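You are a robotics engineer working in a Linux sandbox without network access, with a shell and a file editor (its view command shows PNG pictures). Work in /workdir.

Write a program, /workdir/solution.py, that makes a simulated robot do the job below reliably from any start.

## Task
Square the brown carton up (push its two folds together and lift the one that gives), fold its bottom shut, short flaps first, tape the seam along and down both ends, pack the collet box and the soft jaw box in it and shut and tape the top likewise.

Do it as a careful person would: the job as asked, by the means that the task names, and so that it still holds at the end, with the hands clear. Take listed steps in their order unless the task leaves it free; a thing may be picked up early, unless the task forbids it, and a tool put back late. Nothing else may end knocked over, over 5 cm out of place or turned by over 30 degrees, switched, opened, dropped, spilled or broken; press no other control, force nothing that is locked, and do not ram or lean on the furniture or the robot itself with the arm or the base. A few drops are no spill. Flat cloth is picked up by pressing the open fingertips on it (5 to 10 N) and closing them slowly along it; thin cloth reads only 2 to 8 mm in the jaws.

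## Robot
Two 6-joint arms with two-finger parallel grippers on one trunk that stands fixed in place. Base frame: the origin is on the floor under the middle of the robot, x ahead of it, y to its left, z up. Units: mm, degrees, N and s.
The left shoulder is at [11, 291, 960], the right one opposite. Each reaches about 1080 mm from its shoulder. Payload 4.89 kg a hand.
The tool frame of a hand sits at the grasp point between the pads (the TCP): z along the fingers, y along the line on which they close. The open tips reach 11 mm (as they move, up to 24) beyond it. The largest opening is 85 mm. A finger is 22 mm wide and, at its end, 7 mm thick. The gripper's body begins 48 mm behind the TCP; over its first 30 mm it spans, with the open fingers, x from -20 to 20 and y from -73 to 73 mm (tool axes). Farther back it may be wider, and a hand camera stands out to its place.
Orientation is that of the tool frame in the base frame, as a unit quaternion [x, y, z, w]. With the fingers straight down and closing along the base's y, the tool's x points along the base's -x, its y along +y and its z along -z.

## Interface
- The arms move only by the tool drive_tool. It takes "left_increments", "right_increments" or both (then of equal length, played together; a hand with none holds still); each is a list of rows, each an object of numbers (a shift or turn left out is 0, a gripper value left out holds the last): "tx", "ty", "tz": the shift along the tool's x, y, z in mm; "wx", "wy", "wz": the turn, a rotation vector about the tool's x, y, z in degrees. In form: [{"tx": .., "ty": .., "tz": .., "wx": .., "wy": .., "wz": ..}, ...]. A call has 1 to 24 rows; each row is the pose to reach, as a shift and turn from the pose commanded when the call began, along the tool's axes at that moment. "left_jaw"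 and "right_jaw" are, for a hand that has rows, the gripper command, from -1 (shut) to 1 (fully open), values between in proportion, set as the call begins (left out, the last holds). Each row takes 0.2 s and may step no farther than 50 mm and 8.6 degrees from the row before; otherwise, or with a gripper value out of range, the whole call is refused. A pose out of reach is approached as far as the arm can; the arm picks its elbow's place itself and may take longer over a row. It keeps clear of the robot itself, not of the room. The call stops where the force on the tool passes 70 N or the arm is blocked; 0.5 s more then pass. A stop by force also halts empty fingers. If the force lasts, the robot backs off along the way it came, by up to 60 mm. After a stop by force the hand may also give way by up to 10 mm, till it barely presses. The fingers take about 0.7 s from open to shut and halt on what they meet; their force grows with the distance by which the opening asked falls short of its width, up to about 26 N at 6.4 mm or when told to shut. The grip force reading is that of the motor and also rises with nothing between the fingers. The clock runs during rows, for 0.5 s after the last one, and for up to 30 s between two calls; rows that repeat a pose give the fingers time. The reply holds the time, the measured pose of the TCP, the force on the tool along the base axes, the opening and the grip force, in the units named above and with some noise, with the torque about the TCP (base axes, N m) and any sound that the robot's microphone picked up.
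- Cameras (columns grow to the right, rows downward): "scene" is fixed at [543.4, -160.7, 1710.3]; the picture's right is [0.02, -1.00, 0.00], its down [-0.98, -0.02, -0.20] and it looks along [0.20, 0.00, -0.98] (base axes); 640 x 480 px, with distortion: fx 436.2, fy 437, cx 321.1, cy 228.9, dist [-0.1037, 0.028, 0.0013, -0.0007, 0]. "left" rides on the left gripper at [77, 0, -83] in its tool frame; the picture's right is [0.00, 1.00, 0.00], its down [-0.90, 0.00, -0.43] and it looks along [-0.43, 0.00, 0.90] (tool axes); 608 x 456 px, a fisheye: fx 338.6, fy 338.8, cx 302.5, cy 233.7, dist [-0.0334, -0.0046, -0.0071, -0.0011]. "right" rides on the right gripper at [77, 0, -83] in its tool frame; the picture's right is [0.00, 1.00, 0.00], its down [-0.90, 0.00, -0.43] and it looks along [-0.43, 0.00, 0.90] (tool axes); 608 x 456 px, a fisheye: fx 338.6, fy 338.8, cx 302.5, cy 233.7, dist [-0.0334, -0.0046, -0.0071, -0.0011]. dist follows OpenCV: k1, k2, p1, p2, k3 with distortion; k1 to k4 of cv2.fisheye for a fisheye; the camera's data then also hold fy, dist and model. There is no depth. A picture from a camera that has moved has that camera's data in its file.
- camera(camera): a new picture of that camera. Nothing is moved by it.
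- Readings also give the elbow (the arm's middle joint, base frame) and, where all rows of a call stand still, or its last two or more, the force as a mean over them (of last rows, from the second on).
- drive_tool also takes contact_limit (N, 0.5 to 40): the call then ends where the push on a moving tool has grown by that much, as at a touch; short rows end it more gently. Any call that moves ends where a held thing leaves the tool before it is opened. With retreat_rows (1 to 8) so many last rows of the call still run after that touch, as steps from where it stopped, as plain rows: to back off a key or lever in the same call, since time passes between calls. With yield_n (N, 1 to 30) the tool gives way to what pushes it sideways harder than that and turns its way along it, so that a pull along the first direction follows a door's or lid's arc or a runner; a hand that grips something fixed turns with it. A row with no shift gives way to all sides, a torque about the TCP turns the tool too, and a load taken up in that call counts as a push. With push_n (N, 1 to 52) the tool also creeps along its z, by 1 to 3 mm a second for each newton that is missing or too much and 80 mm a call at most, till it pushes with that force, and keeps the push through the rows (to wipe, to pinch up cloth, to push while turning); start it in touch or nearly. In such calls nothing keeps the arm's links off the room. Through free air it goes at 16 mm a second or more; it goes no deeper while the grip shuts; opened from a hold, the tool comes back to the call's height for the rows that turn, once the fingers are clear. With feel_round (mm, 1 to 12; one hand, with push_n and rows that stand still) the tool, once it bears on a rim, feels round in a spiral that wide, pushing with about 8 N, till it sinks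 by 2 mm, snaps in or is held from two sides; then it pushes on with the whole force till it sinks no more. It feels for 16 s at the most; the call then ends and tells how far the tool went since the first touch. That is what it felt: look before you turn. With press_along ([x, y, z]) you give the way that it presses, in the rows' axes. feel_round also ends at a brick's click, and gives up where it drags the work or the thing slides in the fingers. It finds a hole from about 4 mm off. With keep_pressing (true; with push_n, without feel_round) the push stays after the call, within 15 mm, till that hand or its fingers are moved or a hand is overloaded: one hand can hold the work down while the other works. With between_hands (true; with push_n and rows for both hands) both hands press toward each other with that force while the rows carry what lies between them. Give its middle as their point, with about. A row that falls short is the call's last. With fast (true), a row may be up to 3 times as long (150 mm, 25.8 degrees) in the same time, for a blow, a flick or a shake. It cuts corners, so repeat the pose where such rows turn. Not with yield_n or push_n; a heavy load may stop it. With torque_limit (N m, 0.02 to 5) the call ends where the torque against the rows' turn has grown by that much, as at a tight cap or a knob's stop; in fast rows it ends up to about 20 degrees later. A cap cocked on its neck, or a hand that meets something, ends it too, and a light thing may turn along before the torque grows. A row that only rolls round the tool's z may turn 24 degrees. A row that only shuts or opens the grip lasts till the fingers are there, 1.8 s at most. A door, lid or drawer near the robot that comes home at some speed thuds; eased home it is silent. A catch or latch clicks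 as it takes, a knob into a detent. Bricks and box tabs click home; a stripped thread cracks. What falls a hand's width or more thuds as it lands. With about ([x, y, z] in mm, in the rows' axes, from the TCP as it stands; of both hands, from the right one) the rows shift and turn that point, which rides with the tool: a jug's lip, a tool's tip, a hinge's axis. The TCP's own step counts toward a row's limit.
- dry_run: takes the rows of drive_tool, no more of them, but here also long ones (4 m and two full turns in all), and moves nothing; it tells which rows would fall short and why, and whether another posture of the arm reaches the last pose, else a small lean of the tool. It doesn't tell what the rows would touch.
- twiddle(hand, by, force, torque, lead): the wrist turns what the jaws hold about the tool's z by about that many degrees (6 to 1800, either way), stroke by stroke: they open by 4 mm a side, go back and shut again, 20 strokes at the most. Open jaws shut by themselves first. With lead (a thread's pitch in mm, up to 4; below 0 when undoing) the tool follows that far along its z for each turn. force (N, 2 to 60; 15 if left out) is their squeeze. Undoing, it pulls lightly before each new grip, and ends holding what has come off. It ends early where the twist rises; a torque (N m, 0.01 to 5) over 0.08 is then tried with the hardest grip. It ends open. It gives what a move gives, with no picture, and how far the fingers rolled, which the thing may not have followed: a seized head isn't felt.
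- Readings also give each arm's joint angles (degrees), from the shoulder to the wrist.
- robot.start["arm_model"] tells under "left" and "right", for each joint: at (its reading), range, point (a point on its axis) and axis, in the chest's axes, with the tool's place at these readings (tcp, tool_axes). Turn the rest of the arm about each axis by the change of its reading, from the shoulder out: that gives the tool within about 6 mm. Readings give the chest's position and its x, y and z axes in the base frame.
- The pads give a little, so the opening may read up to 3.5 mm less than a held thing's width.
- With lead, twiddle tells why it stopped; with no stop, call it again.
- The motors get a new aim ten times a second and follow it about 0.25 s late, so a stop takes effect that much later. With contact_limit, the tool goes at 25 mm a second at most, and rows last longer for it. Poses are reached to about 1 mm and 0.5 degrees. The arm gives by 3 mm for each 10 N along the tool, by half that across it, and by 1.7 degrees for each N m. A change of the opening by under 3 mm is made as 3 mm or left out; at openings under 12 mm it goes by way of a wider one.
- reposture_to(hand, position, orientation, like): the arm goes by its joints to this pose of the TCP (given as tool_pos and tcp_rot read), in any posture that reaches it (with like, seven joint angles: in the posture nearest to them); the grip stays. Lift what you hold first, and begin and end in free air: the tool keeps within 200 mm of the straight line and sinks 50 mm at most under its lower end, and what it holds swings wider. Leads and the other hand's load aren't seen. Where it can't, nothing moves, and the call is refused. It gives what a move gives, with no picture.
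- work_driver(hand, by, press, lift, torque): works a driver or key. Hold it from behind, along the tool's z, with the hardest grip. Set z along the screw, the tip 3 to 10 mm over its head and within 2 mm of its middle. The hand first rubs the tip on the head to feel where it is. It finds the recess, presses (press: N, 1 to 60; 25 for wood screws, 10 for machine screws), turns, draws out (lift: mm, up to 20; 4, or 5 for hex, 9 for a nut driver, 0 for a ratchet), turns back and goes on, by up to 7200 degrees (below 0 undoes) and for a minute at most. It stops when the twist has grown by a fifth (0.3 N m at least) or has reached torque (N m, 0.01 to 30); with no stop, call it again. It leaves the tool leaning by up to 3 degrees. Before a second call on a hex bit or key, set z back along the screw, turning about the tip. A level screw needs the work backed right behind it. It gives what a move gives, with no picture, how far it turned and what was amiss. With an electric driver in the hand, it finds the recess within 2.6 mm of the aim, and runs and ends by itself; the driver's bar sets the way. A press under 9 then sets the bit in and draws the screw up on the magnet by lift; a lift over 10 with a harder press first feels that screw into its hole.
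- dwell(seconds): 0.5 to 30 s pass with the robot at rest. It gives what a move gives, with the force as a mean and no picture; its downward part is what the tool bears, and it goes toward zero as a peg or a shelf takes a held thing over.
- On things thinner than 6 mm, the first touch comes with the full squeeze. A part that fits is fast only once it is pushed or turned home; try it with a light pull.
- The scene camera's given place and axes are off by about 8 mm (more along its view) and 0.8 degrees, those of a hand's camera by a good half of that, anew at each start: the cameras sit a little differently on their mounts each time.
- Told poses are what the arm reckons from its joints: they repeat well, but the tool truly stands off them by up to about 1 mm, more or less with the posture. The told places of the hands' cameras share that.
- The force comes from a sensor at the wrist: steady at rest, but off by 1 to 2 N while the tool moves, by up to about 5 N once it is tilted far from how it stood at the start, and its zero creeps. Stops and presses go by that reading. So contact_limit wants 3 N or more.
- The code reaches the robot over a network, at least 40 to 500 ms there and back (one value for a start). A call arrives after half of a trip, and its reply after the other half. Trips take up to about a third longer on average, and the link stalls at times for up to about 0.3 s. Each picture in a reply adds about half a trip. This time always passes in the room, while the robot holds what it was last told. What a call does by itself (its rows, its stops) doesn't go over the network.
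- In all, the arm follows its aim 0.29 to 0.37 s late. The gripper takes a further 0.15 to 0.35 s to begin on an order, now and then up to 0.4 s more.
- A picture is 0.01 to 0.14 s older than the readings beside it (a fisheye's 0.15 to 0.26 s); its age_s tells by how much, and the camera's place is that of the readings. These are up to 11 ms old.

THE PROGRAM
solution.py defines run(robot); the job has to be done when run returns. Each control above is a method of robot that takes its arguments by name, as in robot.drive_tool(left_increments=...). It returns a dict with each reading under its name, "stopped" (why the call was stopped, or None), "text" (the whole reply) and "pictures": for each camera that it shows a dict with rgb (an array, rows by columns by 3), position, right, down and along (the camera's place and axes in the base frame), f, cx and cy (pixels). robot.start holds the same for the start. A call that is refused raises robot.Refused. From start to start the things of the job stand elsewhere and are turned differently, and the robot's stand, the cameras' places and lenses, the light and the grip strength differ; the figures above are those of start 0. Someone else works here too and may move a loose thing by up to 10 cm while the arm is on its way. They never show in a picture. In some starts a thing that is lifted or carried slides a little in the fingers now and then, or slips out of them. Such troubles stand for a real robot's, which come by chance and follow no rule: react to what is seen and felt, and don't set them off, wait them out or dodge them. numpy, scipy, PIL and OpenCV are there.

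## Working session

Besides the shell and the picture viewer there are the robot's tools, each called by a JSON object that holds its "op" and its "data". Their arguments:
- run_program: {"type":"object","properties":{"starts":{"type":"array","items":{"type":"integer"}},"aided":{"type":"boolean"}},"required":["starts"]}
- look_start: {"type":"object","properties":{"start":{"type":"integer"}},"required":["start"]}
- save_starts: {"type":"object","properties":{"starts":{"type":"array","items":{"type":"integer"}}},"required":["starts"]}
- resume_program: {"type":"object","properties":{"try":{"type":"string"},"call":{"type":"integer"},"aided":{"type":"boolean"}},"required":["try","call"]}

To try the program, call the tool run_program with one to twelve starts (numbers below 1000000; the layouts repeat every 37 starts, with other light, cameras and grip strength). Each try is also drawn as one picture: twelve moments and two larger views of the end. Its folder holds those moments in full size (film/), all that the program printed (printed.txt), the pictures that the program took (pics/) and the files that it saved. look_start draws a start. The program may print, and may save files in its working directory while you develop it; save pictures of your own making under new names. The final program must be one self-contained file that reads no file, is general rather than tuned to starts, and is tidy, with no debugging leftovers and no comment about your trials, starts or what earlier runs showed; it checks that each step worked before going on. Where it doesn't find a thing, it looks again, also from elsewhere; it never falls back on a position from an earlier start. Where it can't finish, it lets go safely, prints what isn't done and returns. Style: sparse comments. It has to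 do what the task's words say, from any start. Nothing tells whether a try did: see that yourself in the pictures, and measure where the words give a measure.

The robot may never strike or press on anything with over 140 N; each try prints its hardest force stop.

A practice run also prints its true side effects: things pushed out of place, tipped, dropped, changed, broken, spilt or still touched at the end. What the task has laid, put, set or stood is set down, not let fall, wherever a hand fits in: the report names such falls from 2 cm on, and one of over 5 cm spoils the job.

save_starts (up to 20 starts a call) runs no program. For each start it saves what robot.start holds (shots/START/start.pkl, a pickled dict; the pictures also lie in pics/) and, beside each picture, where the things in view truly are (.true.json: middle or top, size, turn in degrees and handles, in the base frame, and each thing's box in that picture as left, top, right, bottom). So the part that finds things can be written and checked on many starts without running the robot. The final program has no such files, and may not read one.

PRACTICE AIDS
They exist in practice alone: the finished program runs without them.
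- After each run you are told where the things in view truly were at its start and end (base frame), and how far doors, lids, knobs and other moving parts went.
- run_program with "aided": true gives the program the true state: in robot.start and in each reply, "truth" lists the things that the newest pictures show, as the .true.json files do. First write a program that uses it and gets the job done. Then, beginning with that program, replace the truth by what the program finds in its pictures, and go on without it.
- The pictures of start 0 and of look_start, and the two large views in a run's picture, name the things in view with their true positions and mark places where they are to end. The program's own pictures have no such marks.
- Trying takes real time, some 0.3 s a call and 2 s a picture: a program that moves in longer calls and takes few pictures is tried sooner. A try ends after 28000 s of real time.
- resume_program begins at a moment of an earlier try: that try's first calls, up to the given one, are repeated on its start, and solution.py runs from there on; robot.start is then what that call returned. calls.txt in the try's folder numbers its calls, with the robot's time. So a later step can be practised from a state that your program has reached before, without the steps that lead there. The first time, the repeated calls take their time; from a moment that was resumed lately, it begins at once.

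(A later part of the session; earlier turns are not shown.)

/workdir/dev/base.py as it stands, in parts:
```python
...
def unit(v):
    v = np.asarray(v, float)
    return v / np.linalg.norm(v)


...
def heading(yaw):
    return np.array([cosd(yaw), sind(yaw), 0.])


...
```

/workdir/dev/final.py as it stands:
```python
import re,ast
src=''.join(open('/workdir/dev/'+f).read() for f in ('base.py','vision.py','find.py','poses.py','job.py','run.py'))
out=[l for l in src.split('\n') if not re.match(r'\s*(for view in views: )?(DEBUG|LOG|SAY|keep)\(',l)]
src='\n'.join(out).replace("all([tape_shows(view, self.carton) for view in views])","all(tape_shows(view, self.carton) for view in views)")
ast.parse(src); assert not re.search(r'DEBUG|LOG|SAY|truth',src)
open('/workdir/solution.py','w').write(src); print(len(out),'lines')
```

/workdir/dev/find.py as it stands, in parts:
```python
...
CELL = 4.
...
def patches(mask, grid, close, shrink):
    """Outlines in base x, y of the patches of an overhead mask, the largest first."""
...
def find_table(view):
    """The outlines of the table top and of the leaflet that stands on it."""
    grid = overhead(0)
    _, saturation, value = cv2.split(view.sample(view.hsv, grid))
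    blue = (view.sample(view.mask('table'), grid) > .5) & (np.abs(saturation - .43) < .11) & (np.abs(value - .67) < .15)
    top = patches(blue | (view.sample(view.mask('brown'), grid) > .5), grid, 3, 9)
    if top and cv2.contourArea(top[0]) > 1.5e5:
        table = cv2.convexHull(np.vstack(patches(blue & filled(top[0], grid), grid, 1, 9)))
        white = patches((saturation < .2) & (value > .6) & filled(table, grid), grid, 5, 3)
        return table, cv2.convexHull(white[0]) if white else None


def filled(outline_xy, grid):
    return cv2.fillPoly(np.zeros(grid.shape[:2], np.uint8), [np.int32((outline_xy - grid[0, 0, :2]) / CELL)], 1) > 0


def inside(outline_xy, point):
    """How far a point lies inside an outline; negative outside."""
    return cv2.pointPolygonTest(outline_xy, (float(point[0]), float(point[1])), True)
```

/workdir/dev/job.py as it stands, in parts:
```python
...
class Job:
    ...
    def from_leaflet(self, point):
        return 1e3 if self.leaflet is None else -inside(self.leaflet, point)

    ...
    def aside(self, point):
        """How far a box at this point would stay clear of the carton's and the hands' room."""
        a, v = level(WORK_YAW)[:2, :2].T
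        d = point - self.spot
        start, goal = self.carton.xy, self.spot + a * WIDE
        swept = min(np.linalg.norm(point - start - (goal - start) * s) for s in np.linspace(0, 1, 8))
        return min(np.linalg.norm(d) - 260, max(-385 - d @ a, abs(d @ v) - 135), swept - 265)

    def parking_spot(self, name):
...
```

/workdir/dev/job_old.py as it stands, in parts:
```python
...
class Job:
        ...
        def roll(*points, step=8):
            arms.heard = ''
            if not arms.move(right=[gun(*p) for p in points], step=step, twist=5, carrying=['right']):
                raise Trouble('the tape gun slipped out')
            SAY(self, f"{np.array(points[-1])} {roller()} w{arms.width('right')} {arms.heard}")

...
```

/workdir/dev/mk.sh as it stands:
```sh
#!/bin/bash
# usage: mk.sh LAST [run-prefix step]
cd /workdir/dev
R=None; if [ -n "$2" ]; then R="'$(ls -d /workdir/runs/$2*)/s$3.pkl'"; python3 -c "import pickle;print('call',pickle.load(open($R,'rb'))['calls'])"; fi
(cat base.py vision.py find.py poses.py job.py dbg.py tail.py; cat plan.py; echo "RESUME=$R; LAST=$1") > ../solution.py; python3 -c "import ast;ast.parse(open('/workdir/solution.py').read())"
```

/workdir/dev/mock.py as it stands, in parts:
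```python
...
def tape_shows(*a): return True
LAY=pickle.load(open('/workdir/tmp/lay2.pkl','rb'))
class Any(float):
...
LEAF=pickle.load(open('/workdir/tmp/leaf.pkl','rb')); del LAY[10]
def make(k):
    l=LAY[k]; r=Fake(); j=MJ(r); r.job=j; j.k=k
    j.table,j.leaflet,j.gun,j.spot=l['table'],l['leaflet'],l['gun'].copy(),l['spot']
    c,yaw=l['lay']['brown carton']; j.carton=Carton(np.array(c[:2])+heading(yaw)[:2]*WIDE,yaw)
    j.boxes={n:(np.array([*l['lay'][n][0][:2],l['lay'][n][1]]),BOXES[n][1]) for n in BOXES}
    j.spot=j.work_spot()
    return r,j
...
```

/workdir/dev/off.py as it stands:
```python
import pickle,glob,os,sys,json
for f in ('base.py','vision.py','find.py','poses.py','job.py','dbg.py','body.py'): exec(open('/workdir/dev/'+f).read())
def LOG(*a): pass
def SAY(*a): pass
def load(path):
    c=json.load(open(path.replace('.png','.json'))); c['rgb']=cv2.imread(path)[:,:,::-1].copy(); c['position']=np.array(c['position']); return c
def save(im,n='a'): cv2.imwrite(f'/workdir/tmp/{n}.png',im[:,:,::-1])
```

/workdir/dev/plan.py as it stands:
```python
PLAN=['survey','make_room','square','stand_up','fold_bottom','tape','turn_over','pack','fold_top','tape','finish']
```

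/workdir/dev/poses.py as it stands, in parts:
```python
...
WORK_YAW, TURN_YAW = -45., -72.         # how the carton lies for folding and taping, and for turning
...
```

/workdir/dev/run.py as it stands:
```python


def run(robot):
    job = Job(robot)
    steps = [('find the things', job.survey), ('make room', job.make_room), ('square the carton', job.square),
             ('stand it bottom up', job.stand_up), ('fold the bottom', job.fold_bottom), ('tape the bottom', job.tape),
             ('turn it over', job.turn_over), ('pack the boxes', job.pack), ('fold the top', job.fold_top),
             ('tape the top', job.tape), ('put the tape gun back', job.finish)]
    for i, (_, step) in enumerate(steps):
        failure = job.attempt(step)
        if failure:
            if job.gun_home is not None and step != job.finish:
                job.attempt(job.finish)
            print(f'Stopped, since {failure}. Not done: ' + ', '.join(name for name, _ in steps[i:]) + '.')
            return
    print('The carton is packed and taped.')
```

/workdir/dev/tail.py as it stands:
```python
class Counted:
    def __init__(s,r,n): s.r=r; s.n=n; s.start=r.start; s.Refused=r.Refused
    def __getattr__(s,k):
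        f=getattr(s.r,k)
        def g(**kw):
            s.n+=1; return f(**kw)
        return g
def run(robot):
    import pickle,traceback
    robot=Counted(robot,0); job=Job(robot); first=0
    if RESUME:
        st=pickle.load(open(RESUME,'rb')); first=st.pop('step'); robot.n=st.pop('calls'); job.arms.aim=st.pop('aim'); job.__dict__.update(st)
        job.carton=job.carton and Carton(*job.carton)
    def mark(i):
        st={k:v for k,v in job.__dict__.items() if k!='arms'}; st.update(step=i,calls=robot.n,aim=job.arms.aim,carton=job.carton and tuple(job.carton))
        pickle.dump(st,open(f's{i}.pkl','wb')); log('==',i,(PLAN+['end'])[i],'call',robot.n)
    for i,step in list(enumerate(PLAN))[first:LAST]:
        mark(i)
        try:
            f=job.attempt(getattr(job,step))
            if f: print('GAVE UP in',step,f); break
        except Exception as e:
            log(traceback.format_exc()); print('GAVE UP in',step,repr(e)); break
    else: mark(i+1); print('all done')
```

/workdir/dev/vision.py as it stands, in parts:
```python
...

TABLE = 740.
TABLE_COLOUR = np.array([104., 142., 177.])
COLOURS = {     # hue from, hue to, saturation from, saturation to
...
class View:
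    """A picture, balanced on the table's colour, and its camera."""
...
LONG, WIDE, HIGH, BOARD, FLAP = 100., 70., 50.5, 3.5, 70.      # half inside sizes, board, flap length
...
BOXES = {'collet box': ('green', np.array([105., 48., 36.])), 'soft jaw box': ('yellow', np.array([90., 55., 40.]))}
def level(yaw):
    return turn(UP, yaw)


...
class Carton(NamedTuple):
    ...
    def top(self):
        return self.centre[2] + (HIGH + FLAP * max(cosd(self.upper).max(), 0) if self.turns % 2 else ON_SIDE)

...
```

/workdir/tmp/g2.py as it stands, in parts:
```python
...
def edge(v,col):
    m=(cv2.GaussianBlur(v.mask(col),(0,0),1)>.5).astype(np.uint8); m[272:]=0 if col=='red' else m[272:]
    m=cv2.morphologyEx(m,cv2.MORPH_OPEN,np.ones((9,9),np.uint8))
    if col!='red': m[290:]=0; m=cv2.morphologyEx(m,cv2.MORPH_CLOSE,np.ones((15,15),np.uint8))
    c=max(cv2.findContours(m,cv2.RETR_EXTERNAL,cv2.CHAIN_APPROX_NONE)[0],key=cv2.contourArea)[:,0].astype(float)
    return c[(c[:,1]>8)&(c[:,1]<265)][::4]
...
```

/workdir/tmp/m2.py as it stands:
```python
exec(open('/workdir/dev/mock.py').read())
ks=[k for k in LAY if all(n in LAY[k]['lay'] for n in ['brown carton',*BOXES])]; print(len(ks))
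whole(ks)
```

```bash
cd /workdir; cat > tmp/q.py <<'E'
exec(open('/workdir/dev/mock.py').read())
import types
def aside2(self, point):
    a, v = level(WORK_YAW)[:2, :2].T
    d = point - self.spot
    start, goal = self.carton.xy, self.spot + a * WIDE
    swept = min(np.linalg.norm(point - start - (goal - start) * s) for s in np.linspace(0, 1, 8))
    return min(np.linalg.norm(d) - 260, max(-480 - d @ a, abs(d @ v) - 135), swept - 265)
a, v = level(WORK_YAW)[:2, :2].T
for k in LAY:
    row=[]
    for f in (Job.aside,aside2):
        r,j=make(k); j.aside=types.MethodType(f,j); o=[]
        for name in sorted(BOXES, key=lambda n: -j.aside(j.boxes[n][0][:2])):
            moved=j.aside(j.boxes[name][0][:2])<0
            if moved: j.boxes[name]=(np.array([*j.parking_spot(name),-135]),j.boxes[name][1])
            p=j.boxes[name][0][:2]
            o.append(f"{'*' if moved else ' '}({(p-j.spot)@a:4.0f},{(p-j.spot)@v:4.0f}) as{j.aside(p):3.0f} tb{inside(j.table,p):3.0f} lf{j.from_leaflet(p):3.0f}")
        row.append(' '.join(o))
    if row[0]!=row[1] and any(x in row[0] for x in ('(-4','(-5','(-39','(-38')): print(k,row[0],'|',row[1])
E
python3 tmp/q.py
```

```text
4 *(-220, 165) as 15 tb264 lf147 *(-400, -45) as 15 tb 87 lf421 | *(-220, 165) as 15 tb264 lf147 *(-355, 150) as 15 tb130 lf275
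9 *(-235, 150) as 15 tb243 lf183 *(-400, -60) as 15 tb 75 lf449 | *(-235, 150) as 15 tb243 lf183 *(-370, 150) as 15 tb108 lf295
15 *(-235, 150) as 15 tb161 lf159 *(-400, -45) as 15 tb110 lf414 | *(-235, 150) as 15 tb161 lf159 *(-220,-120) as-15 tb 74 lf398
17  (-243, 183) as 44 tb294 lf149 *(-400, -30) as 15 tb107 lf413 |  (-243, 183) as 44 tb294 lf149 *(-370, 150) as 15 tb167 lf267
23  (-234, 142) as  7 tb278 lf 75 *(-400,  30) as 15 tb114 lf269 |  (-234, 142) as  7 tb278 lf 75 *(-370, 150) as 15 tb148 lf181
```

```bash
cd /workdir; sed -i 's/max(-385 - d @ a, abs(d @ v) - 135)/max(min(-385 - d @ a, -1), abs(d @ v) - 135)/' dev/job.py; sed -i "s/if row\[0\]!=row\[1\] and any.*/if row[0]!=row[1] or 'as -' in row[0] or 'as-' in row[0]: print(k,row[0],'|',row[1])/" tmp/q.py; python3 tmp/q.py; cd dev; ./mk.sh 11
```

```text
11  (-231, 148) as 13 tb 91 lf194 *(-370,   0) as-15 tb 71 lf397 |  (-231, 148) as 13 tb 91 lf194 *(-190, -75) as-60 tb 66 lf378
15 *(-235, 150) as 15 tb161 lf159 *(-385, -45) as -1 tb125 lf404 | *(-235, 150) as 15 tb161 lf159 *(-220,-120) as-15 tb 74 lf398
30 *(-235,-135) as -0 tb 66 lf385 *(-370, -60) as-15 tb 70 lf382 | *(-235,-135) as -0 tb 66 lf385 *(-370,-120) as-15 tb 70 lf430
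```

```bash
cd /workdir; cat > tmp/q2.py <<'E'
exec(open('/workdir/dev/mock.py').read())
a, v = level(WORK_YAW)[:2, :2].T
ims=[]
for k in (11,15,30):
    r,j=make(k); im=np.full((420,560,3),255,np.uint8)
    T=lambda P: np.int32(np.column_stack([(P-j.spot)@a*.45+280,270-(P-j.spot)@v*.45]))
    def rect(x,y,yaw,l,w,c): cv2.polylines(im,[T(np.array([x,y])+np.array([[l,w],[l,-w],[-l,-w],[-l,w]])@level(yaw)[:2,:2].T/2)],True,c,1)
    cv2.polylines(im,[T(j.table[:,0])],True,(0,0,255),1); cv2.polylines(im,[T(j.leaflet[:,0])],True,(0,0,0),1)
    rect(*j.carton.xy,j.carton.yaw,340,240,(160,100,0)); rect(*j.spot,-45,207,240,(255,150,0)); rect(*j.gun,300,100,(255,0,0))
    for n in BOXES: rect(*j.boxes[n][0],100,50,(150,150,150))
    for name in sorted(BOXES, key=lambda n: -j.aside(j.boxes[n][0][:2])):
        if j.aside(j.boxes[name][0][:2])<0: j.boxes[name]=(np.array([*j.parking_spot(name),-135]),j.boxes[name][1])
        rect(*j.boxes[name][0],100,50,(0,160,0))
    ims.append(im)
save(np.hstack(ims))
E
python3 tmp/q2.py
```

```text
(no output)
```

View /workdir/tmp/a.png

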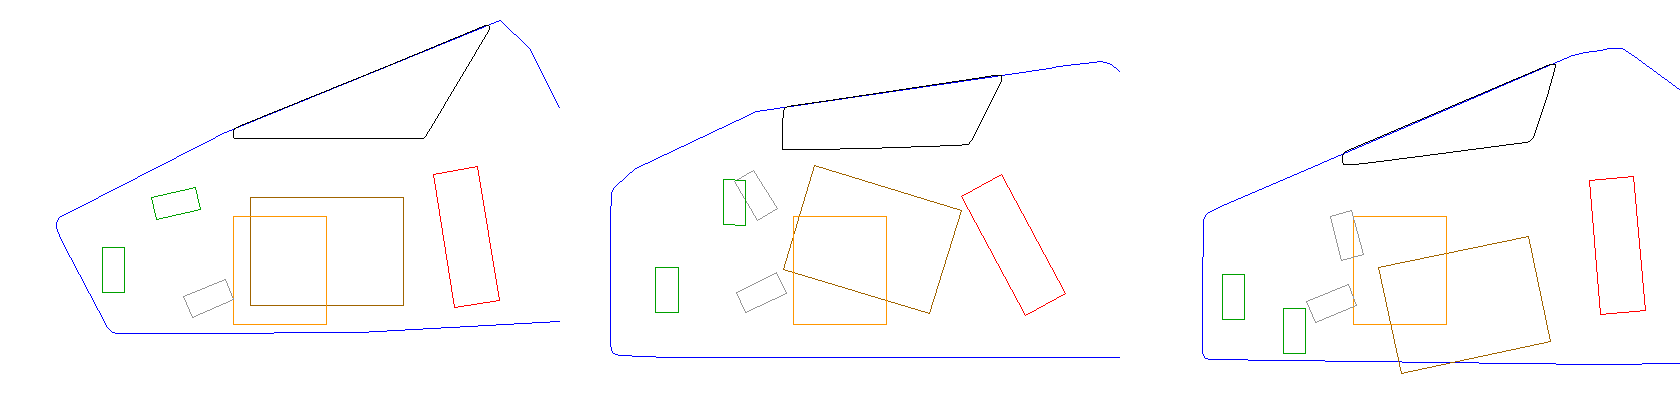

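```bash
cd /workdir; python3 - <<'E'
f=open('dev/find.py').read()
f=f.replace("""        return table, cv2.convexHull(white[0]) if white else None
""","""        return squared_off(table), cv2.convexHull(white[0]) if white else None


def squared_off(seen):
    \"\"\"The table's rectangle, from the part in sight and its front edge.\"\"\"
    corners = cv2.approxPolyDP(seen, 8, True)[:, 0]
    edges = np.roll(corners, -1, axis=0) - corners
    x, y = max(edges, key=lambda edge: np.linalg.norm(edge) * (unit(edge) @ heading(WORK_YAW)[:2] > .9))
    R = level(np.degrees(np.arctan2(y, x)))[:2, :2]
    (left, front), (right, back) = (seen[:, 0] @ R).min(0), (seen[:, 0] @ R).max(0)
    back = min(back, front + TABLE_DEPTH)
    return np.float32(np.array([[left, front], [right, front], [right, back], [left, back]]) @ R.T)[:, None]
""")
open('dev/find.py','w').write(f)
v=open('dev/vision.py').read()
v=v.replace("TABLE = 740.\n","TABLE, TABLE_DEPTH = 740., 700.\n"); open('dev/vision.py','w').write(v)
m=open('dev/mock.py').read()
m=m.replace("j.table,j.leaflet,j.gun,j.spot=l['table'],","j.table,j.leaflet,j.gun,j.spot=squared_off(l['table']),"); open('dev/mock.py','w').write(m)
E
python3 - <<'E'
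exec(open('/workdir/dev/mock.py').read())
def desc(t,k):
    q=squared_off(t)[:,0]; e=q[1]-q[0]; yaw=np.degrees(np.arctan2(e[1],e[0])); c=(LEAF[k][0][:2]-q[0])@level(yaw)[:2,:2]
    return f"{k}: yaw {yaw:.0f}/{LEAF[k][1]:.0f} {np.linalg.norm(e):.0f}x{np.linalg.norm(q[2]-q[1]):.0f} leaf at {c.round()}"
for k in LAY: print(desc(LAY[k]['table'],k))
for s in (103,110,100,60): print(s,desc(pickle.load(open(f'/workdir/runs/043_start{s}/s1.pkl','rb'))['table'],s%37))
E
python3 tmp/q.py
```

```text
0: yaw -45/-38 1202x682 leaf at [508. 553.]
1: yaw -44/-47 1195x684 leaf at [472. 530.]
2: yaw -55/-47 1157x700 leaf at [576. 604.]
3: yaw -45/-59 1187x656 leaf at [646. 523.]
4: yaw -30/-45 1279x700 leaf at [695. 462.]
5: yaw -45/-47 1102x688 leaf at [462. 568.]
7: yaw -46/-45 1208x697 leaf at [599. 527.]
8: yaw -45/-53 1200x682 leaf at [485. 525.]
9: yaw -45/-45 1158x644 leaf at [592. 507.]
11: yaw -45/-45 1205x692 leaf at [605. 530.]
13: yaw -45/-52 1199x690 leaf at [665. 530.]
14: yaw -44/-40 1196x693 leaf at [583. 563.]
15: yaw -45/-44 1191x659 leaf at [589. 563.]
16: yaw -45/-40 1216x639 leaf at [654. 557.]
17: yaw -45/-45 1174x700 leaf at [606. 530.]
18: yaw -45/-51 1054x700 leaf at [548. 462.]
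19: yaw -44/-44 860x684 leaf at [675. 501.]
20: yaw -44/-45 1176x678 leaf at [612. 519.]
21: yaw -46/-34 1201x694 leaf at [470. 522.]
22: yaw -45/-51 1248x698 leaf at [589. 570.]
23: yaw -45/-42 1183x660 leaf at [540. 453.]
24: yaw -45/-45 1198x696 leaf at [599. 530.]
25: yaw -45/-45 1204x700 leaf at [603. 530.]
26: yaw -45/-45 1219x689 leaf at [607. 506.]
27: yaw -44/-43 1194x694 leaf at [590. 488.]
28: yaw -45/-53 1176x690 leaf at [626. 553.]
29: yaw -45/-48 1208x687 leaf at [652. 532.]
30: yaw -45/-38 1197x700 leaf at [508. 561.]
31: yaw -45/-51 1097x633 leaf at [647. 526.]
32: yaw -45/-52 1188x689 leaf at [478. 529.]
33: yaw -45/-38 1205x700 leaf at [587. 572.]
34: yaw -45/-57 1216x700 leaf at [523. 517.]
35: yaw -45/-45 1215x697 leaf at [609. 531.]
36: yaw -44/-52 1201x700 leaf at [551. 488.]
103 29: yaw -45/-48 1196x696 leaf at [653. 529.]
110 36: yaw -46/-52 1192x691 leaf at [534. 496.]
100 26: yaw -45/-45 1114x684 leaf at [595. 518.]
60 23: yaw -45/-42 1018x617 leaf at [515. 452.]
```

```bash
cd /workdir; python3 - <<'E'
f=open('dev/find.py').read()
a=f.index("        table = cv2.convexHull(np.vstack(patches(blue & filled"); b=f.index("def filled(")
f=f[:a]+'''        seen = np.vstack(patches(blue & filled(top[0], grid), grid, 1, 9))
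        white = patches((saturation < .2) & (value > .6) & filled(cv2.convexHull(seen), grid), grid, 5, 3)
        return squared_off(seen[:, :]), cv2.convexHull(white[0]) if white else None


def squared_off(seen):
    """The table's rectangle, from the outline of the part in sight and its front edge."""
    def on_front_edge(R):
        depth = seen @ R[:, 1]
        return (depth < depth.min() + 2 * CELL).sum()
    R = max((level(WORK_YAW + skew)[:2, :2] for skew in range(-20, 21)), key=on_front_edge)
    (left, front), (right, back) = (seen @ R).min(0), (seen @ R).max(0)
    back = min(back, front + TABLE_DEPTH)
    return np.float32(np.array([[left, front], [right, front], [right, back], [left, back]]) @ R.T)


'''.replace("seen[:, :]","seen")+f[b:]
open('dev/find.py','w').write(f)
m=open('dev/mock.py').read()
m=m.replace("squared_off(l['table']),","l['table'],").replace("lay2.pkl","lay3.pkl"); open('dev/mock.py','w').write(m)
E
python3 - <<'E'
exec(open('/workdir/dev/off.py').read())
LAY=pickle.load(open('/workdir/tmp/lay2.pkl','rb')); LEAF=pickle.load(open('/workdir/tmp/leaf.pkl','rb'))
o=[]
for k in LAY:
    st=pickle.load(open(f'/workdir/shots/{k}/start.pkl','rb'))
    t=find_table(View('scene',st['pictures']['scene'],{'scene':np.zeros(6)}))
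    q=t[0]; LAY[k]['table']=q; e=q[1]-q[0]; yaw=np.degrees(np.arctan2(e[1],e[0]))
    o.append(f"{k}: {yaw:.0f} {np.linalg.norm(e):.0f}x{np.linalg.norm(q[2]-q[1]):.0f}")
print('; '.join(o))
pickle.dump(LAY,open('/workdir/tmp/lay3.pkl','wb'))
E
python3 tmp/q.py; python3 tmp/m2.py
```

```text
0: -45 1202x682; 1: -44 1195x689; 2: -45 1134x700; 3: -45 1185x659; 4: -46 1190x686; 5: -45 1103x690; 7: -46 1208x699; 8: -45 1199x687; 9: -45 1157x648; 10: -45 1208x700; 11: -45 1205x696; 13: -45 1199x690; 14: -44 1196x694; 15: -45 1191x656; 16: -45 1216x639; 17: -45 1174x699; 18: -45 1049x700; 19: -44 863x686; 20: -44 1176x679; 21: -46 1203x697; 22: -45 1245x700; 23: -45 1182x659; 24: -45 1196x699; 25: -46 1205x700; 26: -45 1219x690; 27: -45 1194x690; 28: -45 1177x693; 29: -45 1208x687; 30: -46 1199x700; 31: -45 1097x636; 32: -45 1188x687; 33: -45 1205x699; 34: -45 1216x700; 35: -45 1213x696; 36: -44 1203x700
34
358 869
calibrate/view_from {'sL': (5, 24, None)}
calibrate/go_home {'sL': (5, 27, None)}
square/lift_fold {'z': (2, 0, 33)}
fold_bottom/shut/bend_flaps {'gap': (4, 0, (34, 34))}
tape/take_gun/see_gun/view_from {'sR': (5, 15, None)}
tape/up_right_end {'gap': (33, 0, (31, 35))}
tape/along_seam {'gap': (13, 0, (34, 35)), 'gun': (22, 0, (3, 34))}
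tape/down_left_end/bear_on_end {'gap': (29, 36, (11, 28))}
tape/down_left_end {'gap': (26, 36, (11, 28))}
tape/lay_gun_down {'z': (-10, 36, 80)}
tape/expect/see_carton/end_views {'sR': (5, 13, None)}
turn_over/turn_to/handle {'box': (18, 23, 33)}
pack/splay/bend_flaps {'gap': (31, 36, (36, 36))}
pack/splay/expect/see_carton/end_views {'gap': (39, 36, (36, 36))}
pack/put_in/take_box {'leaf': (7, 27, 35)}
pack/put_in {'leaf': (17, 27, 35)}
fold_top/shut/bend_flaps {'gap': (4, 0, (34, 34))}
fold_top/shut/tuck {'gap': (36, 36, (37, 35))}
finish/return_gun/see_gun/view_from {'sR': (3, 31, None)}
finish/go_home {'sR': (5, 15, None)}
```

```bash
cd /workdir; cd dev; ./mk.sh 11
```

```text
(no output)
```

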